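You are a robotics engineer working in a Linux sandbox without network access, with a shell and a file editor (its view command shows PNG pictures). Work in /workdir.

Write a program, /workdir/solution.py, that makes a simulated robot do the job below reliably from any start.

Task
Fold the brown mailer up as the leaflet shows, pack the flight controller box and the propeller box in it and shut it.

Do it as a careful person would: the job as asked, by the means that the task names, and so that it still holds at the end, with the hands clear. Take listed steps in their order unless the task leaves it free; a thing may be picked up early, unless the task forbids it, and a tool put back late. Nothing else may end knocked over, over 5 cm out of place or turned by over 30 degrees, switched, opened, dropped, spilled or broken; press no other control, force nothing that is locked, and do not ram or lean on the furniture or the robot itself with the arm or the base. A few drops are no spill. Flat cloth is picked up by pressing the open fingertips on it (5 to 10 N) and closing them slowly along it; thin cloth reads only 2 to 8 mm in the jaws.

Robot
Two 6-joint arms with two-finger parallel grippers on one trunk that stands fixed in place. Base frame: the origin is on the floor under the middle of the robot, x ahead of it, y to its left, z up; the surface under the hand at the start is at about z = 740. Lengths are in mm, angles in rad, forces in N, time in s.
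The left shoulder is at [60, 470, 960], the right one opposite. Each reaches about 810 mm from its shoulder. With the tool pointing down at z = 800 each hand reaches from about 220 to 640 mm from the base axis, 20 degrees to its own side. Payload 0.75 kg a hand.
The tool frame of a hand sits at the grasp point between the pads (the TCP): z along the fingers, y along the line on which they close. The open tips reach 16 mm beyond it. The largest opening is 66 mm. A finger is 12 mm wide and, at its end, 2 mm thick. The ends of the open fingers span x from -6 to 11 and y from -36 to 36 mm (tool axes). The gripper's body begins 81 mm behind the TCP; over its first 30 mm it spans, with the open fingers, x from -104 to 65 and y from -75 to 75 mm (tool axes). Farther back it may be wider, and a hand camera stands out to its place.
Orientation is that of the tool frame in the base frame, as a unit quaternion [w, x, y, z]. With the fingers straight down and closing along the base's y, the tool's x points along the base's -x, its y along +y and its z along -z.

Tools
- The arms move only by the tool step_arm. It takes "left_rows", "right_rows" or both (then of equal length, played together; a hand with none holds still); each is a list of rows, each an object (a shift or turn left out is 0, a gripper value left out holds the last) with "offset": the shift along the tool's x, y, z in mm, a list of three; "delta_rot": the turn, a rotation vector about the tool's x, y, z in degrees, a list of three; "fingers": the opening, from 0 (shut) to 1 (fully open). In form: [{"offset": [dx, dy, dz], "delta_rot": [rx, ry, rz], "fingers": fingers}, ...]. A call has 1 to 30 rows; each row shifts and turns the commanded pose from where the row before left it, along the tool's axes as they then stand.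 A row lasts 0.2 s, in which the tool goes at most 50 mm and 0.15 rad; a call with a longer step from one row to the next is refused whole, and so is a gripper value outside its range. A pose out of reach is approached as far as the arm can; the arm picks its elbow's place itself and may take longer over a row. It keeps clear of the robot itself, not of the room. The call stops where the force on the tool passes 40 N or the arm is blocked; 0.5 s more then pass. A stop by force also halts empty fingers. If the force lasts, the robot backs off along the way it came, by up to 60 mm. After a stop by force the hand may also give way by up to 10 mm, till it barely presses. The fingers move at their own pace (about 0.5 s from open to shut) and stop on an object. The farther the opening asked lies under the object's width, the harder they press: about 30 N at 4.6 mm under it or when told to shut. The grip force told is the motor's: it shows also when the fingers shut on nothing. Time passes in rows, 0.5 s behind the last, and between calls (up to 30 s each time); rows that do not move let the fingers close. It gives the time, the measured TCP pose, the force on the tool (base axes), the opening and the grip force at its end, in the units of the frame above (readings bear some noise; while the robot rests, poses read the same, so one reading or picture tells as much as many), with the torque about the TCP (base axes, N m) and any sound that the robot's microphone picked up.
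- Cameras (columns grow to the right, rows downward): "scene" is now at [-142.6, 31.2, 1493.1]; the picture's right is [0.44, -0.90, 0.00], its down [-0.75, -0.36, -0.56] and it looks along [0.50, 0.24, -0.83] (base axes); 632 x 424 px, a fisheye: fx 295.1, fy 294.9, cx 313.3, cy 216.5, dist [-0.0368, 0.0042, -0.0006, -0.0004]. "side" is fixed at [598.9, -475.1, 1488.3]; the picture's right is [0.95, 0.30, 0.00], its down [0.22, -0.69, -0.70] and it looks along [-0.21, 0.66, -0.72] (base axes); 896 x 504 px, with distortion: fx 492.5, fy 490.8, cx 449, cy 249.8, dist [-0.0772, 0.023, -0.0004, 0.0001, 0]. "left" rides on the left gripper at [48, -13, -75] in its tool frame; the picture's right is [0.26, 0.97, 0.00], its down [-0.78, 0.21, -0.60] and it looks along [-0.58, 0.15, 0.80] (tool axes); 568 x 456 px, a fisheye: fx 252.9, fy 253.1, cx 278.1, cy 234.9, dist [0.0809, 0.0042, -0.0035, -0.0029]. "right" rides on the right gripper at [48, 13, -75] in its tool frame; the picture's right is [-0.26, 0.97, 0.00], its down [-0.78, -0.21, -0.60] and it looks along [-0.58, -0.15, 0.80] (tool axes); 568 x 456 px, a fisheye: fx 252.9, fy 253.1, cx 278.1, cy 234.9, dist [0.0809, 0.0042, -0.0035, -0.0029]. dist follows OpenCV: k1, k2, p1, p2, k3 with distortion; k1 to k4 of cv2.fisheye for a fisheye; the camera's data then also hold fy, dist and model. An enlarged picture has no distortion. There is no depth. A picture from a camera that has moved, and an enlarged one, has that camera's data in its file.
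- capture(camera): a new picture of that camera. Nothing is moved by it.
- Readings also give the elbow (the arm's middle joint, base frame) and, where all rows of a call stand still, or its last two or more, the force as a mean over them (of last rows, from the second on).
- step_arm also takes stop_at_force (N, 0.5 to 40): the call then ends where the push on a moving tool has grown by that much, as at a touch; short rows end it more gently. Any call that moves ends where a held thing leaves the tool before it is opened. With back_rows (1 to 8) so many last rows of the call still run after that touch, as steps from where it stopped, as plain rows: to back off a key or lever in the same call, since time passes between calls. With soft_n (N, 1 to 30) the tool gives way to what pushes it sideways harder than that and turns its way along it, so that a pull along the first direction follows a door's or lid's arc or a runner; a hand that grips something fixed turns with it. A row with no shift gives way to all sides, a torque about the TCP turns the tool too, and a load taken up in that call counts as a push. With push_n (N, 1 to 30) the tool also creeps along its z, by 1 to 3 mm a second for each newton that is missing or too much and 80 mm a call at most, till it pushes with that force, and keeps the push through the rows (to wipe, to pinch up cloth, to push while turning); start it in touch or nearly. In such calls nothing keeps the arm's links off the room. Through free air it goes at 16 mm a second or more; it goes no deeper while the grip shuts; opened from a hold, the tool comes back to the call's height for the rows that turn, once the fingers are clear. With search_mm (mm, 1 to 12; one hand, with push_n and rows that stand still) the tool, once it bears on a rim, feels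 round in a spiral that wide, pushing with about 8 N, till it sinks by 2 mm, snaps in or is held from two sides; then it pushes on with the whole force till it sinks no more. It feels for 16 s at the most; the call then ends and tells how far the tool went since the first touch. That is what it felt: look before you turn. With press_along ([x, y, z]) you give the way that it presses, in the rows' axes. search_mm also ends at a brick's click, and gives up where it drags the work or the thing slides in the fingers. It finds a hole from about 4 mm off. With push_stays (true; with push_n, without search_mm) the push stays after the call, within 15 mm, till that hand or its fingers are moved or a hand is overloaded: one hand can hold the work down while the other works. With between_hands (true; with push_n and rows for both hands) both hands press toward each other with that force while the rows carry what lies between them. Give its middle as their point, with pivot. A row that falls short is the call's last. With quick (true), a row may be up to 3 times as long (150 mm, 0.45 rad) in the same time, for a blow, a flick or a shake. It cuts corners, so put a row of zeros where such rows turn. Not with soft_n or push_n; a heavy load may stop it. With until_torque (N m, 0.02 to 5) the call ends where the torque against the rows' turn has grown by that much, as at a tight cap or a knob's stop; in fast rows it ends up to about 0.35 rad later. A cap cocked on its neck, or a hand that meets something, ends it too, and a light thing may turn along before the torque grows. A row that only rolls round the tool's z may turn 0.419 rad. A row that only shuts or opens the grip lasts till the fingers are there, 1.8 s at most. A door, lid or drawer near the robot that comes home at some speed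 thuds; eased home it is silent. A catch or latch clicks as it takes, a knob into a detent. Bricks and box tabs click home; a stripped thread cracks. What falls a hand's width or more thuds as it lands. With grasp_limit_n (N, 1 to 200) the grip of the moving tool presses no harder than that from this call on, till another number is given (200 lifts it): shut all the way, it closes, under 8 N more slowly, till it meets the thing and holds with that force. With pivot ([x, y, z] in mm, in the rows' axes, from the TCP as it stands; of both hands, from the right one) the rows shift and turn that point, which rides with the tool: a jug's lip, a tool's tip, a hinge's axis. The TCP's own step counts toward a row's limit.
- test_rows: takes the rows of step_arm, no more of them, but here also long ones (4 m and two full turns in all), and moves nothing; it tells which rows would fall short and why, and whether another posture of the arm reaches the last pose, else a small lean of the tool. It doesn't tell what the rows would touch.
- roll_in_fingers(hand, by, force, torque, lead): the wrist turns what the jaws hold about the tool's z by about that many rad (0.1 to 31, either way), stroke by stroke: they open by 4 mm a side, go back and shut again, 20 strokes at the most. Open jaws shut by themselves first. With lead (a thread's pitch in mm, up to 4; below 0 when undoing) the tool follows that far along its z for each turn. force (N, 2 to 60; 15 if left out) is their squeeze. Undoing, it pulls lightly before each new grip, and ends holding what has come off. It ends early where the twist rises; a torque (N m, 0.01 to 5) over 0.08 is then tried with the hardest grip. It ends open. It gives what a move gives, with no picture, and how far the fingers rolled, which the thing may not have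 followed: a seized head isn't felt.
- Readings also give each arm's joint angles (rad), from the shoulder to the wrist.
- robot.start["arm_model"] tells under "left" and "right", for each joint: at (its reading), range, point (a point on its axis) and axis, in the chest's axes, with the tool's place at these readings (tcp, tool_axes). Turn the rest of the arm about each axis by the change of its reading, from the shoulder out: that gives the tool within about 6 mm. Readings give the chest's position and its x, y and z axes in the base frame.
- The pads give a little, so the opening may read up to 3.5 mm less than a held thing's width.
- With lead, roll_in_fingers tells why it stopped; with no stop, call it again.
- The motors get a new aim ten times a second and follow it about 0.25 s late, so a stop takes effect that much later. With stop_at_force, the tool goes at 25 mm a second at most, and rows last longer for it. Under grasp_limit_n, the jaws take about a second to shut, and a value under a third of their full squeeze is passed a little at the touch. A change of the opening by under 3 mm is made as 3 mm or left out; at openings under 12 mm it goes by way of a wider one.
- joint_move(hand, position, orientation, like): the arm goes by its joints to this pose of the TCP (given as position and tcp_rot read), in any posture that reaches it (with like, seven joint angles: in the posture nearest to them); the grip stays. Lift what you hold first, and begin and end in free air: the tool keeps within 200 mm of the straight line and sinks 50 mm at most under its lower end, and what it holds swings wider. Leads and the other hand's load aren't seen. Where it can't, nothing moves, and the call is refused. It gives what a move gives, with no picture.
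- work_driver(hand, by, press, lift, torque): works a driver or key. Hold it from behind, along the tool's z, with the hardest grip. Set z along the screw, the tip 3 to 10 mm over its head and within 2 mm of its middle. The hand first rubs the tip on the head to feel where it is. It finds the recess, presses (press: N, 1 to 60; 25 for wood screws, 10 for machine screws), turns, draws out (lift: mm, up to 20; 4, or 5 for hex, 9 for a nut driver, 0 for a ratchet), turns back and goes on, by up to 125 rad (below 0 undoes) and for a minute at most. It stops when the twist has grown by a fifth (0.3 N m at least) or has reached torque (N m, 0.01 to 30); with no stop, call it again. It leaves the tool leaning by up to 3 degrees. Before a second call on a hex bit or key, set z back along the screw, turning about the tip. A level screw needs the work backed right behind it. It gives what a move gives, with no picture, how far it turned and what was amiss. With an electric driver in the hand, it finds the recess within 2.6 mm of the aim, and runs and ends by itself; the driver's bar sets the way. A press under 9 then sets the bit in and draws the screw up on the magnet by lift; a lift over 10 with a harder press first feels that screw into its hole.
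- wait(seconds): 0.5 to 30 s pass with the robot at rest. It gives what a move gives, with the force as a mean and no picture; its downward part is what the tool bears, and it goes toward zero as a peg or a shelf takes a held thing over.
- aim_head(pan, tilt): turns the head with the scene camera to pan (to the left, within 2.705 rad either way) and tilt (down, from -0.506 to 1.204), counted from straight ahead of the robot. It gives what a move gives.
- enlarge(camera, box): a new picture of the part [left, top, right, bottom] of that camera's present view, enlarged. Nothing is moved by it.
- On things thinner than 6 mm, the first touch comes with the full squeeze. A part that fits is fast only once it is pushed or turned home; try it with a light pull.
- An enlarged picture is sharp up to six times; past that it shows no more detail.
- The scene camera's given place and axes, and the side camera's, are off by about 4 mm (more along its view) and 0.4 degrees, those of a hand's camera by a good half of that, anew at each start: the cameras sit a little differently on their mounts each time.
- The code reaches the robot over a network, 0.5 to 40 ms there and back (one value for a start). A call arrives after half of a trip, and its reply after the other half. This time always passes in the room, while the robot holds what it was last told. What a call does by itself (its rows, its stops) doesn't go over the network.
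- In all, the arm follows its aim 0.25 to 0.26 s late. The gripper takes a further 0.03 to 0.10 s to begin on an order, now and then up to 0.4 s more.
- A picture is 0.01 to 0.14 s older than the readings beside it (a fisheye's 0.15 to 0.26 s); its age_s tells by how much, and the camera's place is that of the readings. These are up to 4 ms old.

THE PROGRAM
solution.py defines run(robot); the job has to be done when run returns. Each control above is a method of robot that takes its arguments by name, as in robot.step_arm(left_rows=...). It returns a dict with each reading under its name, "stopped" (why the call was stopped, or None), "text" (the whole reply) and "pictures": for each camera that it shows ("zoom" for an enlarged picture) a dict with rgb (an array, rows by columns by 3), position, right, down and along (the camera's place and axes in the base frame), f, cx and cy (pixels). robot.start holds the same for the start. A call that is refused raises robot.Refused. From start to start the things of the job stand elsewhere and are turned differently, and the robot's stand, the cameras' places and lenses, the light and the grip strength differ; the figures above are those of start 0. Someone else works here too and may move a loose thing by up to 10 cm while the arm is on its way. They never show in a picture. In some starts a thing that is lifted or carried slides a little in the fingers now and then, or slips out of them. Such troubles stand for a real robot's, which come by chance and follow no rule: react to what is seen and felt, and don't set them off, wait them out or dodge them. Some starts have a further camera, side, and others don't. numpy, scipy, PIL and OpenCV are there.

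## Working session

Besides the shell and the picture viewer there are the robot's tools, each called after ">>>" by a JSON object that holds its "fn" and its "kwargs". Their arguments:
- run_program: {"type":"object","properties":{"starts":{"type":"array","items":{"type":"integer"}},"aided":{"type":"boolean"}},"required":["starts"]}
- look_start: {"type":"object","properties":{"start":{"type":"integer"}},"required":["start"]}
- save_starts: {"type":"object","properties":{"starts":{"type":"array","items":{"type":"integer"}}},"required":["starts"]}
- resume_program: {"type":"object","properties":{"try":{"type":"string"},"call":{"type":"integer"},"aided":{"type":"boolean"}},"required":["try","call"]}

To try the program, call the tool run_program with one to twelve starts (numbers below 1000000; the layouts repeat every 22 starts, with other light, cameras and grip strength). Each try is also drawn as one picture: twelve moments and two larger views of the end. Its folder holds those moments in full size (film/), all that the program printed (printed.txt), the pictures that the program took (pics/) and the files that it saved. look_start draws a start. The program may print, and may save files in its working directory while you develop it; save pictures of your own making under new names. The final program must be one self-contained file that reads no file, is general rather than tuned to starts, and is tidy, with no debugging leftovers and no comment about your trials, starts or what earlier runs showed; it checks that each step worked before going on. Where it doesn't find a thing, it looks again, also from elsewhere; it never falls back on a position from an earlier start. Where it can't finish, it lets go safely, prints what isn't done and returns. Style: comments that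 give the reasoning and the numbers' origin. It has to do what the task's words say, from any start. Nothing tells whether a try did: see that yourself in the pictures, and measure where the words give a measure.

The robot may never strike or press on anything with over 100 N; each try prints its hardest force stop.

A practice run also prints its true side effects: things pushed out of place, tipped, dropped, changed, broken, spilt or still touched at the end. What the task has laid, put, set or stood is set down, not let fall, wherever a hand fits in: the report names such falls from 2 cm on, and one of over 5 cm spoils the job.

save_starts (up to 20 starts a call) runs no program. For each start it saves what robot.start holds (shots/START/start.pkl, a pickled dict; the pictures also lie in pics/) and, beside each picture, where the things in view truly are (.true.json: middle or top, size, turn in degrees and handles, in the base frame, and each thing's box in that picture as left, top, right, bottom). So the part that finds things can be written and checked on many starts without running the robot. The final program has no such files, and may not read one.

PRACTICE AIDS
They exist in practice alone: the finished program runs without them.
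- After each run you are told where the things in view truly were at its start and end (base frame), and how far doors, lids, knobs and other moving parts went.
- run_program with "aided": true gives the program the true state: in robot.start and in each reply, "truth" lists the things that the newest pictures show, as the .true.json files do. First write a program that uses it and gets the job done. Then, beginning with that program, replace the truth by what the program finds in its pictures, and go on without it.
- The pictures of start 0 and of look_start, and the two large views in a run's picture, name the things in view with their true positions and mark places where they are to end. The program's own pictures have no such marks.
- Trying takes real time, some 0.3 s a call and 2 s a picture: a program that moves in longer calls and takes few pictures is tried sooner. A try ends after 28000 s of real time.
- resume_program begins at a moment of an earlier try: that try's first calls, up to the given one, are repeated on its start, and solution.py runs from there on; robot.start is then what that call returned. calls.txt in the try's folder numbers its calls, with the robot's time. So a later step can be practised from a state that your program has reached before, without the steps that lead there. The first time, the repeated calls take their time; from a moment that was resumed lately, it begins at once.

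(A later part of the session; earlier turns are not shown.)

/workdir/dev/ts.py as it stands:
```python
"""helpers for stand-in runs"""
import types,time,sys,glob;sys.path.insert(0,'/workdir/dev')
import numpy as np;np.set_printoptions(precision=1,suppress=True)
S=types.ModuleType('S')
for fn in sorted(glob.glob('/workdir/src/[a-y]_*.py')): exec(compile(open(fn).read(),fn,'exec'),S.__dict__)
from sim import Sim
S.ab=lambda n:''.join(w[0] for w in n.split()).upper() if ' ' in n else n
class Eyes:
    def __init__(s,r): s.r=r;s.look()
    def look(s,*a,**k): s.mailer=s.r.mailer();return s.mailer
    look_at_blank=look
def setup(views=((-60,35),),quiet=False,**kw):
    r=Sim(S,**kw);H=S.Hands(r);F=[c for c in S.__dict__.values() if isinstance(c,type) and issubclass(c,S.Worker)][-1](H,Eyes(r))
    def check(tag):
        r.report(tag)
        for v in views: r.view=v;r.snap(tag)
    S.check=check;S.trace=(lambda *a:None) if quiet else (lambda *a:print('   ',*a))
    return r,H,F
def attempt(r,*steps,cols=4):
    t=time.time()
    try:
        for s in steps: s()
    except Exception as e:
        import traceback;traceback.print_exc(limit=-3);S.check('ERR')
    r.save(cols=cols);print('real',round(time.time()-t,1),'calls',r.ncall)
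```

```bash
cd /workdir; cat src/e_work.py src/f_fold.py
```

```text
# ---------------------------------------------------------------------------------------------
# Working on the mailer. Places are given in its frame and written for the right hand; the left
# hand mirrors them. A stance is (azimuth, lean, spin) as in attitude().
# ---------------------------------------------------------------------------------------------
# Both hands reach all of the blank here, and it stays on the table and clear of the battery packs.
HOME = Mailer(372, 84, -90)
AWAY = (400, -50, 240), (-30, 10, -90)      # where a hand waits, out of the head camera's view
BESIDE = (235, 0, 120)                      # here a hand can turn any way without touching the standing lid
# Poses from which the hand cameras see the blank with all joints of the wrist turned differently.
SURVEY = (((150, 0, 120), (-30, 5, 0)), ((110, -10, 65), (-20, 35, 85)), ((130, 60, 90), (10, 30, 40)),
          ((120, 20, 75), (-70, 25, -90)), ((110, 40, 70), (15, 48, -100)), ((110, 90, 80), (-35, 25, -150)))
# Places on the blank, well inside a panel, where a fingertip can press.
PRESS_SPOTS = np.array([(side * x, y, 0.0) for side in (-1, 1) for x, y in (
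    (125, -25), (125, 0), (125, 25), (192, 0), (60, 0), (0, -85), (60, -88), (0, 88), (60, 88), (0, 170), (50, 170))])


class Worker:
    def __init__(self, hands, eyes):
        self.hands, self.eyes = hands, eyes
        self.left, self.right = self.arms = hands.left, hands.right

    @property
    def mailer(self):
        return self.eyes.mailer

    def at(self, arm, place, stance, gap=0.0, force=(0, 0, 0), finger=0, frame=None):
        """A waypoint. With finger = +1 or -1, place is that of the fingertip on that side of the tool's
        y axis, not of the middle between the two."""
        mirror = vec(arm.side, 1, 1)
        axes = attitude(*stance) if isinstance(stance, tuple) else stance
        place = np.array(place, float) - finger * axes[:, 1] * gap / 2
        axes = mirror[:, None] * axes * vec(1, arm.side, 1)
        return (frame or self.mailer).pose(place * mirror, axes, gap, np.array(force, float) * mirror)

    def tip(self, arm, finger=0):
        """Where the hand, or one fingertip, truly is, in the terms of at()."""
        place, axes = self.hands.where(arm)
        mirror = vec(arm.side, 1, 1)
        return self.mailer.local(place + finger * arm.side * axes[:, 1] * self.hands.gap(arm) / 2) * mirror

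    def go(self, arm, path, step=32.0, free=False):
        return self.hands.move({arm: path}, step, trim=[arm] if free else [])

    def stance_now(self, arm):
        """The tool axes that the hand was last told, in the terms of at()."""
        return vec(arm.side, 1, 1)[:, None] * (self.mailer.axes.T @ arm.true_pose(arm.q)[1]) * vec(1, arm.side, 1)

    def leave(self, arm, *places):
        """Draw the hand back by way of these places to its own side, without turning it."""
        axes, gap = self.stance_now(arm), self.hands.gap(arm)
        self.go(arm, [self.at(arm, place, axes, gap) for place in (*places, BESIDE)], 24, free=True)

    def come(self, arm, stance, gap, *places):
        """Turn the hand while it is beside the mailer, then bring it in by way of these places."""
        self.go(arm, [self.at(arm, place, stance, gap) for place in (BESIDE, *places)], 28, free=True)

    def go_away(self, *arms):
        self.hands.move({arm: [self.at(arm, *AWAY, OPEN, frame=HOME)] for arm in arms}, trim=arms)

    def survey(self):
        """Find the blank and calibrate both arms on it."""
        for _ in range(3):
            self.go_away(*self.arms)
            if not self.eyes.find_blank():
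                continue
            views = [self.eyes.head_view(self.mailer.origin + self.mailer.axes @ vec(0, 70, 0), 250)]
            for place, stance in SURVEY:
                self.hands.move({arm: [self.at(arm, place, stance, OPEN, frame=HOME)] for arm in self.arms},
                                trim=self.arms)
                self.hands.wait(0.6)        # the arm settles, and a picture is up to 0.26 s old
                views += [self.eyes.hand_view(arm) for arm in self.arms]
            if self.eyes.calibrate(views):
                return
        raise Trouble("the flat mailer was not found")

    def align(self):
        """Slide the blank to HOME, by 90 mm and 30 degrees at a time. Rubber grips card better than card
        grips the table, so the blank follows two fingertips that press on it far apart."""
        stances = {arm: attitude(-120 * arm.side, 28, 180) for arm in self.arms}
        for _ in range(9):
            self.go_away(*self.arms)
            self.eyes.look()
            start = self.mailer
            shift, swing = HOME.origin - start.origin, wrap(HOME.heading - start.heading)
            trace("align", shift, swing)
            if np.linalg.norm(shift) < 8 and abs(swing) < 2.5:
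                return
            shift, swing = shift * min(1, 90 / np.linalg.norm(shift)), np.clip(swing, -30, 30)

            def carried(spot, share):
                return start.origin + share * shift + spot @ about(Z, start.heading + share * swing).T

            halfway = carried(PRESS_SPOTS, 0.5)
            spots = {arm: PRESS_SPOTS[np.argmin(np.linalg.norm(halfway - wish, axis=1))]
                     for arm, wish in ((self.left, vec(385, 245, TABLE)), (self.right, vec(385, -35, TABLE)))}

            def poses(share, height, lead=dict.fromkeys(self.arms, 0), rows=1):
                return {arm: [Pose(carried(spots[arm], share) + height * Z + lead[arm], stances[arm], 0)] * rows
                        for arm in self.arms}

            self.hands.move(poses(0, 60))
            self.hands.move(poses(0, 10), 16, trim=self.arms)
            self.hands.move(poses(0, 10, rows=7), push_n=6)
            self.hands.move(poses(0.5, 10), 4, push_n=6)
            self.hands.move(poses(1, 10), 4, push_n=6)
            # The soft arms trail by up to 25 mm. They make that up, and are eased before they lift.
            lag = {arm: (carried(spots[arm], 1) - self.hands.where(arm)[0]) * vec(1, 1, 0) for arm in self.arms}
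            trace("lag", list(lag.values()))
            self.hands.move(poses(1, 10, lag, rows=2), 4, push_n=6)
            self.hands.move(poses(1, 10), 8, push_n=6)
            self.hands.move(poses(1, 80), 12, trim=self.arms)
        raise Trouble("the flat mailer does not slide into reach")

    def hold(self, arm, x, y, stance, gap=0, newtons=18, level=CARD):
        """Press the card down with the fingertips, which hover 10 mm over the spot."""
        self.go(arm, [self.at(arm, (x, y, level + 1), stance, gap, (0, 0, -8))], 5)
        touch = self.tip(arm)
        trace("hold", touch)
        if abs(touch[2] - level - 1) > 5:
            raise Trouble("the holding hand did not come down on the card")
        self.go(arm, [self.at(arm, touch, stance, gap, -newtons * Z)])


PRYING = (0, 11, -90)                       # the lean keeps the inner finger off the card
CREASE_MOMENT = 0.95                        # N mm per mm of length that a crease takes while it is folded


class Folder(Worker):
    """The folding steps. A crease springs back by four tenths of the angle that it was bent to, so
    walls and ears are folded nearly flat for a few seconds and then stand square by themselves."""

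    def pry(self, arm, crease, reach, degrees, attempt):
        """Raise a flat panel, which ends `reach` mm beyond its crease. No finger gets under
        it, so the outer fingertip stands on the table, pushes against the panel's edge and takes it along by
        friction. Too light a foot climbs the edge, too heavy a one sticks to the table: attempts differ."""
        down, push = ((3, 7), (5, 9), (2, 6), (7, 11))[attempt % 4]

        def pose(radius, angle, force, lift=0.0):
            return self.at(arm, crease + radius * (X * cos(angle) + Z * sin(angle)) + lift * Z, PRYING, 50, force, -1)

        self.go(arm, [pose(reach + 8, 0, 0 * Z, 40), pose(reach + 8, 0, 0 * Z, 11)], 16, free=True)
        self.go(arm, [pose(reach + 8, 0, -4 * Z)], 4)
        crease = vec(crease[0], crease[1], self.tip(arm, -1)[2])
        self.go(arm, [pose(reach + 8, 0, -down * Z - 2 * X), pose(reach, 0, -down * Z - push * X)], 3)
        trace("edge", crease[2], self.tip(arm, -1) - reach * X - crease)
        radius = self.tip(arm, -1)[0] - crease[0]
        self.go(arm, [pose(radius, a, Z - np.interp(degrees - a, (-6, 12), (0, 5)) * (X * cos(a) + Z * sin(a)))
                      for a in (0, 3, *np.linspace(8, degrees, 8))], 7)
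        self.go(arm, [pose(reach + 22, a, 0 * Z) for a in (degrees - 5, 25)], 16, free=True)

    def raise_wall(self, wall, attempt=0):
        """The left hand folds the front or the back wall over while the right one holds the blank.
        One fingertip keeps the blank from turning only if it stands roughly in line with the push."""
        arm, holder, end, low = self.left, self.right, 1 if wall == "back" else -1, (0, 60, -90)
        if wall == "back":
            # The lid goes on from this wall, so the hand turns along and keeps it between its fingers.
            stances = {0: low, 25: (3, 71, -68), 60: (9, 77, -28), 100: (33, 63, 28), 130: (55, 49, 50), 165: (60, 47, 51)}
            holding, way_in, near, far = (-72, 39, 42), [(170, -20, 80), (50, -15, 45)], (70, 145), (20, -20)
            handle, crease, reach = "left wing", vec(WING_X, 176, 0), WING_END - WING_X
        else:
            stances = {0: low, 30: (-12, 64, -125), 60: (-22, 58, -158), 125: (-25, 56, -160), 160: (-26, 51, -161)}
            holding, way_in, near, far = (-86, 20, 94), [(170, 5, 100), (45, 5, 90)], (38, 2), (38, 34)
            handle, crease, reach = "left front ear", vec(EAR_X, -76, 0), EAR_END - EAR_X

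        def behind(angle, x, radius, load):
            """The lower finger behind the wall. Past 134 degrees the ears' roots bear on the base."""
            along, inward = vec(0, end * cos(angle), sin(angle)), vec(0, -end * sin(angle), cos(angle))
            place = vec(x, end * WALL_Y, 0) + radius * along + np.interp(angle, (0, 45), (2, -2)) * inward
            gap = OPEN if wall == "back" else np.interp(angle, (100, 130), (OPEN, 30))
            force = CREASE_MOMENT * 180 / radius * inward - np.interp(angle, (125, 158), (0, 13)) * Z
            return self.at(arm, place, blend(angle, stances), gap, load * force, finger=-1)

        def swing(start, stop, x, loads, radius=53):
            count = int(abs(stop - start) / 9) + 2
            self.go(arm, [behind(angle, x, radius, load) for angle, load
                          in zip(np.linspace(start, stop, count), np.linspace(*loads, count))], 12)

        def step_back():
            self.go(holder, [self.at(holder, (*spot, 16), holding, span) for spot in (near, far)], 16, free=True)
            self.hold(holder, *far, holding, span)

        span = 0 if wall == "back" else 56
        self.come(holder, holding, span, *way_in, (*near, 13))
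        self.hold(holder, *near, holding, span)
        self.come(arm, PRYING, 50)
        for attempt in range(5):
            self.pry(arm, crease, reach, 50, attempt)
            self.go(arm, [self.at(arm, (180, crease[1], 40), PRYING, 50, finger=-1)], 20, free=True)
            self.eyes.look({handle: 15})
            if self.mailer.angles[handle] > 10:
                break
        else:
            raise Trouble(f"the {wall} wall cannot be pried off the table")
        # The lower finger slips under the pried panel like a spatula. It would wedge under the wall, so
        # it first lifts the wall by that panel, and goes further in once the wall stays ajar.
        if wall == "back":
            step_back()
            self.go(arm, [self.at(arm, (160, 180, 14), low, OPEN, finger=-1)], 20, free=True)
            self.go(arm, [self.at(arm, (x, 180, z), low, OPEN, finger=-1) for x, z in ((145, 5), (108, 5), (92, 7), (74, 13))], 8)
            check("in")
            swing(8, 96, 74, (1, 1), 123)
            check("96")
            swing(85, 40, 78, (0.5, 0), 123)
            self.go(arm, [behind(36, 165, 123, 0), behind(36, 165, 53, 0), behind(36, 66, 53, 0)], 16, free=True)
            check("behind")
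            swing(45, 110, 66, (0.6, 1))
        else:
            self.go(arm, [self.at(arm, (160, -100, 14), low, OPEN, finger=-1)], 20, free=True)
            self.go(arm, [self.at(arm, place, low, OPEN, finger=-1)
                          for place in ((150, -100, 5), (125, -104, 5), (100, -107, 6), (76, -108, 7))], 8)
            swing(10, 80, 79, (1, 1))
            check("75")
            swing(70, 20, 82, (0.5, 0))
            # The pried ear would dig into the card beside the base like a pawl, so it is bent back flat.
            self.go(arm, [behind(*spot, 0) for spot in ((15, 170, 53), (80, 170, 42), (80, 130, 42))], 16, free=True)
            self.go(arm, [behind(angle, 130, 38, -0.4) for angle in (60, 45, 30, 15, 6, 6)], 8)
            check("flat")
            self.go(arm, [behind(*spot, 0) for spot in ((35, 140, 40), (35, 170, 45), (8, 170, 53))], 16, free=True)
            self.go(arm, [behind(8, 110, 53, 0), behind(12, 66, 53, 0)], 10, free=True)
            check("under")
            step_back()
            swing(20, 110, 66, (0.6, 1))
        check('110')
        swing(115, 158, 66, (1, 1))
        self.hands.wait(10)
        check("158")
        swing(150, 75, 66, (0.7, 0))
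        self.go(arm, [behind(70, 190, 53, 0)])
        self.leave(arm)
        self.leave(holder, (*far, 13), *way_in[::-1])
        self.eyes.look({wall: 88, handle: 1} | ({"lid": -10} if wall == "back" else {"right front ear": -5}))

    def fold_back_wall(self):
        self.raise_wall("back")

    def fold_front_wall(self):
        self.raise_wall("front")

    def fold_ear(self, arm, wall):
        """Shut fingers come in low from the side and take the ear round until it nearly meets its wall."""
        end = 1 if wall == "back" else -1
        stances = {"back": {20: (8, 56, -22), 95: (-3, 51, -19), 170: (-20, 55, -33)},
                   "front": {20: (-8, 56, -35), 95: (0, 51, -25), 170: (21, 55, -19)}}[wall]
        height = 22                         # low down, where the wall gives least
        root = vec(EAR_X, end * (WALL_Y + height / np.tan(np.radians(self.mailer.angles[wall]))), height)

        def pose(angle, radius=42, load=0, lift=0):
            along, inward = vec(cos(angle), -end * sin(angle), 0), vec(-sin(angle), -end * cos(angle), 0)
            place = root + radius * along + np.interp(angle, (90, 150), (-4, 0)) * inward + lift * Z
            return self.at(arm, place, blend(angle, stances), 0, load * CREASE_MOMENT * 58 / radius * inward)

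        self.go(arm, [pose(10, 72, lift=20), pose(-25, 72, lift=14), pose(-48, 66, lift=8), pose(-48, lift=6)], 20, free=True)
        self.go(arm, [pose(angle, load=1) for angle in range(-30, 171, 10)], 10)
        self.hands.wait(1)
        self.go(arm, [pose(angle) for angle in (150, 130, 110, 90, 70)] + [pose(40, 60), pose(25, 72, lift=20)], 14)

    def fold_ears(self):
        for arm in self.arms:
            holder, beside = self.hands.other(arm), (0, 20, -90)
            self.come(holder, beside, 0, (180, 0, 35), (140, 0, 13))
            self.hold(holder, 140, 0, beside, newtons=20)
            self.come(arm, (8, 56, -22), 0, (190, 50, 50))
            self.fold_ear(arm, "back")
            self.fold_ear(arm, "front")
            self.leave(arm)
            if arm is self.right:
                self.stand_walls(arm)
            self.leave(holder, (143, 0, 15), (180, 0, 35))
        self.eyes.look({"front": 86, "back": 86} | {f"{side} {end} ear": 92 for side in ("left", "right") for end in ("front", "back")})

    def stand_walls(self, arm):
        """A worked crease stays anywhere within 17 degrees, and folding the ears has pushed the walls to
        the outer end of that range. There the ears would stand in the way of the side walls' tops."""
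        def pose(place, stance):
            return self.at(arm, place, stance, 0, force=(0, 0, 0))

        stance = (18, 56, -20)
        self.come(arm, stance, 0, (165, 135, 105))
        lid = self.mailer.angles["lid"]
        self.go(arm, [pose(vec(120, WALL_Y + 3, 0) + HEIGHT * vec(0, cos(a), sin(a)) + 66 * vec(0, cos(a + lid), sin(a + lid)), stance)
                      for a in (54, 70, 82, 91, 91, 80)] + [pose((165, 85, 125), stance)], 10)
        self.leave(arm)
        self.come(arm, PRYING, 0, (110, -92, 90))
        self.go(arm, [pose((60, y, z), PRYING) for y, z in ((-92, 80), (-92, 48), (-59, 48), (-59, 48), (-72, 48), (-75, 90))], 10)
        self.leave(arm, (150, -60, 110))

    def roll_side(self, arm, attempt=0):
        """Raise the outer wall, roll the inner one over the ears and pinch the two together."""
        holder, holding = self.hands.other(arm), (0, 8, 55)
        stances = {65: (8, 50, -90), 110: (8, 45, -90), 150: (3, 35, -90), 180: (-25, 21, -90), 210: (-66, 21, -89),
                   240: (-82, 22, -88), 270: (-86, 22, -85)}
        clicks = self.hands.clicks
        self.come(holder, holding, 0, (170, -15, 100), (40, -15, 90), (40, -10, 13))
        self.hold(holder, 40, -10, holding, newtons=17)
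        self.come(arm, PRYING, 50)
        self.pry(arm, vec((TOP_X + INNER_X) / 2, 0, 0), INNER_END - (TOP_X + INNER_X) / 2, 62, attempt)

        def pose(angle, finger, radius=42, load=1):
            """A fingertip behind the inner wall, which has turned by this angle in all."""
            outer, stance = np.clip(angle - 35, 0, 90), blend(angle, stances)
            place = vec(SIDE_X, 0, CARD / 2)
            for length, toward in ((HEIGHT, outer), (INNER_X - TOP_X, (outer + angle) / 2), (radius, angle), (2, angle - 90)):
                place += length * vec(cos(toward), 0, sin(toward))
            force = load * (1.2 if outer < 90 else CREASE_MOMENT * 108 / radius) * vec(-sin(angle), 0, cos(angle))
            behind_wall = (place[0] - SIDE_X - np.interp(angle, (170, 200), (16, 3))) / attitude(*stance)[0, 1]
            return self.at(arm, place, stance, OPEN if angle < 130 else min(OPEN, behind_wall), force, finger)

        # The outer finger slips under the pried wall and lifts the whole side.
        self.go(arm, [pose(8, -1, 85, 0)], 20, free=True)
        self.go(arm, [pose(8, -1, 52, 0)] + [pose(angle, -1) for angle in range(16, 127, 10)], 9)
        self.go(arm, [pose(angle, -1, 42, 0) for angle in (105, 85, 65, 48)] + [pose(40, -1, 95, 0)], 16)
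        # Now the inner finger rolls it, while the outer one keeps the outer wall from springing back.
        self.go(arm, [self.at(arm, (x, 0, z), stances[65], OPEN, finger=1) for x, z in ((235, 130), (235, 80), (200, 78))], 20, free=True)
        radii = {70: (36,), 130: (24,), 190: (22,), 232: (51,), 265: (35,)}
        self.go(arm, [pose(angle, 1, *blend(angle, radii)) for angle in range(70, 191, 10)], 9)
        check("190")
        self.go(arm, [pose(angle, 1, *blend(angle, radii)) for angle in range(197, 233, 7)], 5)
        check("232")
        self.go(arm, [pose(angle, 1, *blend(angle, radii)) for angle in range(235, 266, 5)], 3)
        check("265")

        def pinch(height, gap, push=0):
            return self.at(arm, (EAR_X, 0, height), stances[270], gap, -push * Z)

        for push in (14, 18, 22):
            self.hands.move({arm: [pinch(33, 0)] * 5}, grasp_limit_n=30)
            self.hands.move({arm: [pinch(33, 0), pinch(28, 0, push - 2), pinch(16, 0, push)]}, 3, grasp_limit_n=push / 2 + 2)
            check("down")
            self.hands.move({arm: [pinch(20, 0), pinch(20, 24), pinch(20, 24)]}, grasp_limit_n=30)
            if self.hands.clicks >= clicks + 2:
                break
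            self.go(arm, [pinch(33, 18)], 8)
        self.leave(arm, (EAR_X, -10, 90), (150, -20, 110))
        self.leave(holder, (40, -10, 15), (40, -15, 90), (170, -15, 100))
        self.mailer.angles |= {f"{arm.name} {part}": angle for part, angle in
                               (("outer", 90), ("top", 80), ("inner", 100), ("front ear", 90), ("back ear", 90))}
        self.mailer.angles |= {"front": 88, "back": 88}
        self.eyes.look()

    def roll_left(self):
        self.roll_side(self.left)

    def roll_right(self):
        self.roll_side(self.right)
```

```bash
cd /workdir; cat src/f_pack.py src/g_lid.py; cat dev/b.sh dev/l.sh dev/r.sh
```

```text
GRIP_HEIGHT = 6.0                           # fingertips above a box's underside
PACKING_LEAN = 14                           # toward the front, which keeps the hand's camera off the lid


class Packer(Folder):
    """Moves the two boxes: out of the blank's way at first, and into the tray later."""

    def __init__(self, hands, eyes):
        super().__init__(hands, eyes)
        # The berths leave room for a finger between the boxes and for the wings beside them.
        self.boxes = (Box("flight controller box", 68, 52, 2, (572, -122), (28, 2)),
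                      Box("propeller box", 92, 40, 1, (400, 505), (36, 3)))

    def arm_for(self, box):
        return self.right if box.parking[1] < HOME.origin[1] else self.left

    def seek(self, box):
        """Find the box on the table with the head camera."""
        middle = vec(440, (box.parking[1] + HOME.origin[1]) / 2 - 60 * self.arm_for(box).side, TABLE)
        self.go_away(self.arm_for(box))
        if not box.find(self.eyes.head_view(middle, 300), middle, (240, 240)):
            raise Snag(f"the {box.name} is not seen")

    def glance(self, box, place, reach):
        """Look for the box near a place with the camera of the hand that carries it."""
        self.hands.wait(0.5)
        view = self.eyes.hand_view(self.arm_for(box))
        keep(view.picture["rgb"])
        return box.find(view, place, (reach, reach))

    def grips(self, box, place, heading, leans):
        """The ways to hold the box at this pose that are well within reach, as the tool's axes in the box's
        frame. A lean along the box keeps the pads flat on its sides."""
        arm, frame = self.arm_for(box), about(Z, heading)
        ways = [attitude(end + 180, lean, end) for lean in leans for end in (0, 180)]
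        return [axes for axes in ways if all(arm.joints_for(place + height * Z, frame @ axes, 0.05) is not None
                                             for height in (0, 90))]

    def pick(self, box, leans):
        """Take the box off the table. Returns the tool's axes in the box's frame."""
        arm, width = self.arm_for(box), box.size[1]

        def pose(height, gap=OPEN):
            return Pose(box.place + height * Z, about(Z, box.heading) @ axes, gap)

        for _ in range(4):                  # until the box lies still under the hand
            ways = self.grips(box, box.place, box.heading, leans)
            if not ways:
                raise Snag(f"the {box.name} is out of reach")
            axes, place, heading = ways[0], box.place, box.heading
            self.go(arm, [pose(130), pose(75)], free=True)
            if not self.glance(box, place, 40):
                self.seek(box)
            elif np.linalg.norm(box.place - place) < 8 and abs(sin(box.heading - heading)) < 0.15:
                box.heading = heading + wrap(2 * (box.heading - heading)) / 2
                break
        else:
            raise Snag(f"the {box.name} is not where it was seen")
        self.go(arm, [pose(26)], 16, free=True)
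        self.go(arm, [pose(GRIP_HEIGHT)], 7)
        trace("pick", self.hands.where(arm)[0] - box.place)
        self.hands.move({arm: [pose(GRIP_HEIGHT, 0)] * 6}, grasp_limit_n=16)
        self.go(arm, [pose(GRIP_HEIGHT + 28, 0)], 8)
        trace("gap", self.hands.gap(arm))
        if abs(self.hands.gap(arm) - width + 1) > 4:
            raise Snag(f"the {box.name} is not in the fingers")
        return axes

    def set_down(self, box, place, axes):
        """Lower the box on to this place, let go of it and lift the hand."""
        arm, width = self.arm_for(box), box.size[1]
        self.go(arm, [Pose(place + (GRIP_HEIGHT + 14) * Z, axes, 0)], 10)
        self.go(arm, [Pose(place + GRIP_HEIGHT * Z, axes, 0, -2 * Z)], 4)
        trace("down", self.hands.where(arm)[0] - place, self.hands.gap(arm))
        self.hands.move({arm: [Pose(place + GRIP_HEIGHT * Z, axes, width + 8)] * 4}, grasp_limit_n=200)
        self.go(arm, [Pose(place + height * Z, axes, width + 8) for height in (30, 80)], 10, free=True)

    def pack(self, box):
        arm = self.arm_for(box)
        self.seek(box)
        self.pick(box, (PACKING_LEAN,))
        self.eyes.look()
        stance, (x, y) = (-90, PACKING_LEAN, 90), box.berth
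        axes = self.hands.where(arm)[1]
        self.go(arm, [Pose(self.hands.where(arm)[0] + 20 * Z, axes, 0)] + [self.at(arm, place, stance)
                      for place in ((250, 40, 60), (190, -8, 88), (x, -8, 88), (x, y, 88))], 20, free=True)
        self.glance(box, self.hands.where(arm)[0] - GRIP_HEIGHT * Z, 20)
        trace("in hand", self.mailer.local(box.place - self.hands.where(arm)[0] + self.mailer.origin), box.heading - self.mailer.heading)
        check("above")
        berth = self.at(arm, (x, y, CARD), stance)
        self.set_down(box, berth.place, berth.axes)
        self.glance(box, berth.place, 30)
        trace("in tray", self.mailer.local(box.place), box.heading - self.mailer.heading)
        self.leave(arm, (x, -10, 95), (170, -15, 100))
        check("packed")
        trace(D.r.truth()[2])

    def pack_both(self):
        for box in self.boxes:
            self.pack(box)


HINGE, LID = vec(0, WALL_Y, HEIGHT + CARD / 2), FLAP_Y - LID_Y      # the lid's crease on the tray, and its length
ALOFT = (235, 40, 200)                      # here a level hand can turn without sweeping the table
IN_TRAY, INTO_TRAY = (-84, 14, 92), ((170, -50, 100), (30, -50, 90), (30, -34, 62))


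def slope(degrees):
    """The direction of a panel that is tipped forward from the upright by this angle."""
    return vec(0, -sin(degrees), cos(degrees))


class Closer(Packer):
    """Folds the lid's flap and wings and tucks them in."""

    def come_aloft(self, arm, path):
        """Raise the hand beside the mailer, turn it there and bring it in along the path."""
        self.go(arm, [self.at(arm, ALOFT, self.stance_now(arm), self.hands.gap(arm)),
                      Pose(self.at(arm, ALOFT, (0, 0, 0)).place, path[0].axes, path[0].gap), *path], 28, free=True)

    @property
    def lid(self):
        """How far the lid is tipped forward from the upright."""
        return self.mailer.angles["lid"] + self.mailer.angles["back"] - 90

    def hold_tray(self, arm):
        """Press on the box on this side. The hand comes in along the front wall, clear of the folded flap."""
        x = next(box.berth[0] for box in self.boxes if self.arm_for(box) is arm)
        self.come(arm, IN_TRAY, 0, *INTO_TRAY, (x, -6, 31))
        self.hold(arm, x, -6, IN_TRAY, newtons=15, level=CARD + 18)

    def free_tray(self, arm):
        self.leave(arm, self.tip(arm) + 2 * Z, self.tip(arm) + 10 * Z, *INTO_TRAY[::-1])

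    def fold_flap(self, arm):
        """Pinch the flap from the side and twist it over. The hand points a little toward the lid, so that
        its body passes the wing, which is still flat."""
        lid, start = self.lid, self.mailer.angles["flap"]

        def pose(flap, gap=0, back=0):
            along = slope(lid + flap)
            z, y = -cos(20) * X - sin(20) * along, -slope(lid + flap + 90)
            place = HINGE + LID * slope(lid) + 42 * along + 55 * X - back * z
            return self.at(arm, place, np.array([np.cross(y, z), y, z]).T, gap)

        self.come_aloft(arm, [pose(start, 44, back) for back in (150, 50)])
        self.go(arm, [pose(start, 44)], 12, free=True)
        self.hands.move({arm: [pose(start)] * 6}, grasp_limit_n=30)
        check("pinched")
        self.go(arm, [pose(flap) for flap in np.linspace(start, 135, 15)], 10)
        check("135")
        self.hands.wait(8)
        self.go(arm, [pose(flap) for flap in np.linspace(135, 70, 7)], 10)
        self.go(arm, [pose(70, 36)] * 4 + [pose(70, 36, back) for back in (50, 150)], 16, free=True)
        check("flap")

    def fold_wing(self, arm):
        """The front finger takes the wing round, and the other goes behind the lid, so that the two can
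        squeeze the wing flat. The first push makes the lid nod by some 14 degrees."""
        lid = self.lid

        def pose(angle, radius, gap=None, load=0):
            nod = load * np.interp(angle, (-30, 10, 45, 90, 120), (0, 13, 10, 3, 0))
            up, ahead = slope(lid + nod), slope(lid + nod + 90)
            along, inward = cos(angle) * X + sin(angle) * ahead, cos(angle) * ahead - sin(angle) * X
            place = HINGE + 58 * up + WING_X * X + radius * along - 3 * inward
            axes = about(X, lid) @ attitude(np.interp(angle, (20, 110), (15, 0)), 68, 0)
            gap = max(30, radius * sin(angle) + np.interp(angle, (90, 130), (14, 6))) if gap is None else gap
            return self.at(arm, place, axes, gap, load * CREASE_MOMENT * 100 / radius * inward * (angle < 120), finger=1)

        self.come_aloft(arm, [pose(-15, 125), pose(-32, 70), pose(-32, 46)])
        self.go(arm, [pose(angle, np.interp(angle, (95, 135), (45, 34)), load=1) for angle in range(-15, 51, 13)], 8)
        check("w50")
        self.go(arm, [pose(angle, np.interp(angle, (95, 135), (45, 34)), load=1) for angle in range(60, 141, 10)], 8)
        check("w140")
        self.hands.move({arm: [pose(155, 34, 20)] + [pose(172, 34, 0)] * 6}, 6, grasp_limit_n=12)
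        check("w172")
        self.hands.wait(2)
        self.go(arm, [pose(angle, 34) for angle in (150, 150, 130, 110, 90, 70)] + [pose(35, 70), pose(15, 140)], 12, free=True)
        check("wing")

    def fold_lid_parts(self):
        self.hold_tray(self.left)
        self.eyes.look({"lid": -17})
        self.fold_flap(self.right)
        self.eyes.look({"lid": -17, "flap": 65})
        self.fold_wing(self.right)
        self.leave(self.right)
        self.free_tray(self.left)
        self.eyes.look({"lid": -12, "right wing": 95})
        self.hold_tray(self.right)
        self.fold_wing(self.left)
        self.leave(self.left)
        self.free_tray(self.right)
        self.eyes.look({"lid": -12, "left wing": 95})

    def tuck(self):
        """The left hand straddles the crease between lid and flap, so that its opening sets the flap's angle,
        and carries the lid round until the flap is inside the front wall. The right hand presses it home."""
        arm, helper, start = self.left, self.right, self.lid

        def pose(lid, flap, wider=0, back=0, down=0):
            apex = lid + flap / 2 + 90
            axes = about(X, apex - 180) @ attitude(0, 50, 0)
            place = HINGE + LID * slope(lid) + 30 * sin(flap / 2) * slope(apex) + 30 * X - back * axes[:, 2]
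            return self.at(arm, place, axes, min(OPEN, 60 * cos(flap / 2) + CARD + wider), -down * slope(lid))

        def on_lid(lid, lift=0, push=0, x=40):
            place = HINGE + 75 * slope(lid) - (CARD / 2 + lift) * slope(lid + 90) + x * X
            return self.at(helper, place, (-10, 45, 0), 0, push * slope(lid + 90))

        flap = self.mailer.angles["flap"]
        self.come_aloft(arm, [pose(start, flap, 20, back) for back in (130, 50)])
        self.go(arm, [pose(start, flap, 20)], 12, free=True)
        check("over", side=True)
        self.go(arm, [pose(start, a) for a in np.linspace(flap, 115, 6)] + [pose(start, 115, down=2)], 5)
        check("bent", side=True)
        self.go(arm, [pose(a, 115, down=np.interp(a, (10, 40), (3, 0))) for a in np.linspace(start, 45, 10)], 7)
        check("45", side=True)
        self.go(arm, [pose(a, 118) for a in (50, 55, 60, 65, 70)], 5)
        check("70", side=True)
        self.come(helper, (-10, 45, 0), 0)
        self.go(helper, [on_lid(70, 45, x=120), on_lid(70, 14)], 16, free=True)
        self.go(helper, [on_lid(70, push=3)], 4)
        check("helper", side=True)
        self.go(arm, [pose(70, 118, 12)] * 4 + [pose(70, 118, 12, back) for back in (20, 50, 130)], 10, free=True)
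        check("opened", side=True)
        self.go(helper, [on_lid(80, push=4), on_lid(90, push=8)], 4)
        check("shut", side=True)
        self.hands.wait(10)
        self.go(helper, [on_lid(90, lift) for lift in (0, 10, 60)], 8, free=True)
        check("off", side=True)
        self.leave(arm)
        self.leave(helper)
        self.hands.wait(10)
        check("end", side=True)
#!/bin/bash
# dev build: b.sh 'body of run'
cd /workdir; (cat src/[a-y]_*.py dev/h.py; echo; cat ${2:-/dev/null}; echo "WORKER = [c for c in list(globals().values()) if isinstance(c, type) and issubclass(c, Worker)][-1]"; echo "def run(robot):"; echo "    $1") > solution.py; python3 -m py_compile solution.py && date
#!/bin/bash
# l.sh RUN [from-pattern] : logs of all starts of a run
for d in /workdir/runs/$1_*; do echo "--- $(basename $d)"; sed -n "/${2:-.}/,\$p" $d/log.txt | grep -v '^  File\|^    \|^Traceback\|^$\|^lag' | cut -c1-${3:-250}; done; date
#!/bin/bash
# r.sh run cols scale [first count] : montage of check pictures + log
cd /workdir/runs/$1*; f=$(ls chk*.png 2>/dev/null| tail -n +${4:-1} | head -${5:-99}); [ -n "$f" ] && python3 - $2 $3 $f <<'P'
import sys;sys.path.insert(0,'/workdir/dev')
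from mont import mont
mont(sys.argv[3:],int(sys.argv[1]),'/workdir/view/a.png',float(sys.argv[2]),labels=[' ']*99)
P
[ -z "$4" ] && cat log.txt; date
```

```bash
cd /workdir; cat dev/plan.py; cat dev/p9.py; nproc; free -g
```

```text
"""static clearance of a gripper pose, and search for stances"""
from ts import *
from ts import S
from scipy.spatial import ConvexHull
import cv2
A=np.array;X,Y,Z=np.eye(3)
def grid(o,step=6):
    lo,hi=o.min(0),o.max(0);g=np.stack(np.meshgrid(np.arange(lo[0],hi[0],step*2),np.arange(lo[1],hi[1],step*2)),-1).reshape(-1,2)
    g=[p for p in g if cv2.pointPolygonTest(o.astype(np.float32),tuple(map(float,p)),False)>0]
    for a,b in zip(o,np.roll(o,-1,0)): g+=list(np.linspace(a,b,int(np.linalg.norm(b-a)/step)+2))
    return np.c_[A(g),np.full(len(g),1.4)]
PTS={n:grid(p.outline) for n,p in S.PANELS.items()}
def cloud(M):
    fr=M.panel_frames();return np.vstack([PTS[n]@fr[n][0].T+fr[n][1] for n in PTS])
def boxes(sg): return A([[[-24,-76,-115],[14,76,-90]],[[-42,-30,-150],[20,30,-115]],[[-118,-21,-156],[-63,21,-112]],[[-70,-12,-150],[-40,12,-130]],[[36,13*sg-14,-112],[65,13*sg+14,-85]],[[-30,-30,-246],[30,30,-150]]],float)
FV=A([(x,y,z) for z,xs,ys in((-14,(-10,8),(1.5,7)),(-58,(-28,21),(6,27)),(-69,(-32,24),(7.5,28)),(-92,(-24,14),(7.5,28))) for x in xs for y in ys],float)
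FE=np.unique(ConvexHull(FV).equations.round(4),axis=0)
def corners(sg): return A([[b[i,0],b[j,1],b[k,2]] for b in boxes(sg) for i in(0,1) for j in(0,1) for k in(0,1)])
COR={s:corners(s) for s in(-1,1)};BOX={s:boxes(s) for s in(-1,1)}
def hand_points(arm,pose):
    P=[np.stack(np.meshgrid(*[np.linspace(b[0,i],b[1,i],int((b[1,i]-b[0,i])/18)+2) for i in range(3)]),-1).reshape(-1,3) for b in BOX[arm.side]]
    for t in(-1,1): P.append((FV+[0,pose.gap/2,0])*[1,t,1]);P.append(A([[0,t*pose.gap/2,0]]))
    return np.vstack(P)@pose.axes.T+pose.place
def clear(arm,pose,pts):
    """joint margin, body clearance, finger shaft clearance"""
    q=arm.solve(pose.place,pose.axes)
    if q is None: return -1,-50,-50,None
    jm=min((q-S.JOINT_RANGE[:,0]).min(),((S.JOINT_RANGE[:,1]-q)*A([1,3,1,1,1,1])).min())
    L=(pts-pose.place)@pose.axes;L=L[(np.abs(L[:,1])<105)&(L[:,2]<5)&(L[:,0]<95)];B=BOX[arm.side]
    body=30;fing=30
    if len(L):
        d=np.maximum(B[None,:,0]-L[:,None],L[:,None]-B[None,:,1]);body=(np.linalg.norm(np.maximum(d,0),axis=2)+np.minimum(d.max(2),0)).min()
        K=L.copy();K[:,1]=np.abs(K[:,1])-pose.gap/2;fing=(K@FE[:,:3].T+FE[:,3]).max(1).min()
    C=COR[arm.side]@pose.axes.T+pose.place
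    body=min(body,(C[:,2]-743-16*((C[:,1]<-160)|(C[:,1]>400))).min(),np.maximum(C[:,0]-185,C[:,2]-860).min())
    W=pose.place-216*pose.axes[:,2];body=min(body,max(W[0]-208,W[2]-960))
    return jm,body,fing,q
def search(F,arm,items,gap=0,finger=0,other=None,fixed=False,n=1500,seed=0,fw=4,show=4,x0=None):
    """items: (place, angles); the stance runs linearly from first to last"""
    M=F.mailer;clouds=[]
    for p,ang in items:
        c=cloud(S.Mailer(M.origin[0],M.origin[1],M.heading,ang))
        clouds.append(c if other is None else np.vstack([c,hand_points(F.hands.other(arm),other)]))
    T=np.linspace(0,1,len(items))
    def ev(x,v=False,cut=-1e9):
        sc=[]
        for t,(p,_),c in zip(T,items,clouds):
            st=tuple(x[:3]+(0 if fixed else t)*x[3:]);jm,b,f,q=clear(arm,F.at(arm,p,st,gap,finger=finger),c);sc.append(min(jm*100,b,f*fw+4,25))
            if v: print('     ',np.round(st),'jm %.2f body %.0f finger %.1f'%(jm,b,f),None if q is None else np.array2string(q,precision=2))
            if sc[-1]<cut: return sc[-1]
        return min(sc)+.05*np.mean(sc)-.004*np.abs(x[3:]).sum()*(not fixed)
    rng=np.random.default_rng(seed);pop=[]
    for i in range(n):
        x=np.r_[rng.uniform([-180,0,-180],[180,85,180]),rng.normal(size=3)*[30,15,30]] if x0 is None else A(x0)+rng.normal(size=6)*12
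        pop.append((ev(x,cut=-25),x))
    pop.sort(key=lambda a:-a[0]);out=[]
    for s,x in pop[:show*2]:
        s=ev(x)
        for i in range(260):
            y=x+rng.normal(size=6)*(14 if i<100 else 4)*(rng.random(6)<.5);e=ev(y,cut=s-2)
            if e>s: s,x=e,y
        out.append((s,x))
    out.sort(key=lambda a:-a[0])
    for s,x in out[:show]: print('  score %.1f'%s,np.round(x[:3]),'' if fixed else np.round(x[:3]+x[3:]))
    ev(out[0][1],True);return out[0][1]
def view(F,arm,items,stances,gap=0,finger=0,other=None):
    M=F.mailer
    for t,(p,ang) in zip(np.linspace(0,1,len(items)),items):
        c=cloud(S.Mailer(M.origin[0],M.origin[1],M.heading,ang))
        if other is not None: c=np.vstack([c,hand_points(F.hands.other(arm),other)])
        st=tuple(A(stances[0])*(1-t)+A(stances[-1])*t);jm,b,f,q=clear(arm,F.at(arm,p,st,gap,finger=finger),c)
        print('     ',np.round(p),np.round(st),'jm %.2f body %.0f finger %.1f'%(jm,b,f),None if q is None else np.array2string(q,precision=2))
def optimise(F,arms,items,keys,gap=0,finger=0,iters=1200,fw=4,seed=0,other=None,cap=20,verbose=True):
    """items: (key value, place, angles[, gap]); keys: {key value: stance}"""
    M=F.mailer;cl={}
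    for arm in arms:
        cl[arm]=[cloud(S.Mailer(M.origin[0],M.origin[1],M.heading,it[2])) for it in items]
        if other is not None: cl[arm]=[np.vstack([c,hand_points(F.hands.other(arm),F.at(F.hands.other(arm),*other))]) for c in cl[arm]]
    K=list(keys)
    def ev(x,v=False,cut=-1e9):
        tab=dict(zip(K,map(tuple,x)));tot=0;rows=[]
        for arm in arms:
            q0=None
            for i,(it,c) in enumerate(zip(items,cl[arm])):
                st=S.blend(it[0],tab);jm,b,f,q=clear(arm,F.at(arm,it[1],st,it[3] if len(it)>3 else gap,finger=finger),c)
                s=min(jm*70,b,f*fw+8,cap);tot-=np.exp(min(-s/5,20))+.0001*(q0 is not None and q is not None and 60*np.sum((q-q0)**2)+1e5*(np.abs(q-q0).max()>2));q0=q
                if v:
                    if arm is arms[0]: rows.append(f'   {it[0]:.0f} {np.round(it[1])} {np.round(st)}')
                    rows[i]+=f' | {arm.name[0]} jm{jm:.2f} b{b:.0f} f{f:.0f}'+('' if q is None else f' q3 {q[3]:.1f} q5 {q[5]:.1f}')
                if tot<cut: return tot
        if v: print('\n'.join(rows).replace('. ',' ').replace('.]',']'))
        return tot
    rng=np.random.default_rng(seed);x=A(list(keys.values()),float);s=ev(x)
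    for i in range(iters):
        y=x.copy();k=rng.integers(len(K));d=rng.normal(size=3)*[12,5,12]*rng.choice([.3,1])
        y[k:k+rng.integers(1,3)]+=d;e=ev(y,cut=s)
        if e>s: s,x=e,y
    print('cost %.2f'%-s,{k:tuple(int(round(u)) for u in v) for k,v in zip(K,x)})
    if verbose: ev(x,True)
from plan import *
r,H,F=setup(pose=(374,80,-92))
L,R=H.left,H.right
u=lambda a:A([0,-S.sin(a),S.cos(a)])
HI=A([0,56.5,64.3])
def state(**k):
    a={'back':88,'front':88}
    for sd in('left','right'):
        a|={f'{sd} outer':90,f'{sd} top':80,f'{sd} inner':100}
        for e in('front','back'): a[f'{sd} {e} ear']=90
    return a|{n.replace('_',' '):v for n,v in k.items()}
def grip(th,ph,al,s,x=55,rho=38):
    z=-(S.cos(al)*X+S.sin(al)*u(th+ph));y=s*u(th+ph+90);return HI+109.6*u(th)+rho*u(th+ph)+x*X,A([np.cross(y,z),y,z]).T
if __name__=='__main__':
  for s in(1,-1):
   for al in(0,15):
    print('s',s,'al',al)
    for th,ph,w in((-18,0,0),(0,0,0),(-10,60,0),(-18,100,0),(-18,128,0),(-18,72,95),(0,72,95),(30,75,95),(55,75,95)):
        p,ax=grip(th,ph,al,s);out=f'  {th} {ph} {np.round(p)} D405 {np.round(-ax[:,0],1)}'
        for arm in(L,R):
            c=cloud(S.Mailer(374,80,-92,state(lid=th,flap=0 if ph==0 else 0,left_wing=w,right_wing=w)))
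            M=S.Mailer(374,80,-92,state(lid=th,flap=ph,left_wing=w,right_wing=w));fr=M.panel_frames();c=np.vstack([PTS[n]@fr[n][0].T+fr[n][1] for n in PTS if n!='flap'])
            jm,b,f,q=clear(arm,F.at(arm,p,ax,3),c);out+=f' | {arm.name[0]} jm{jm:.2f} b{b:.0f} f{f:.0f} {np.round(q[3:],1)}'
        print(out)
2
               total        used        free      shared  buff/cache   available
Mem:               3           0           3           0           0           3
Swap:              0           0           0
```

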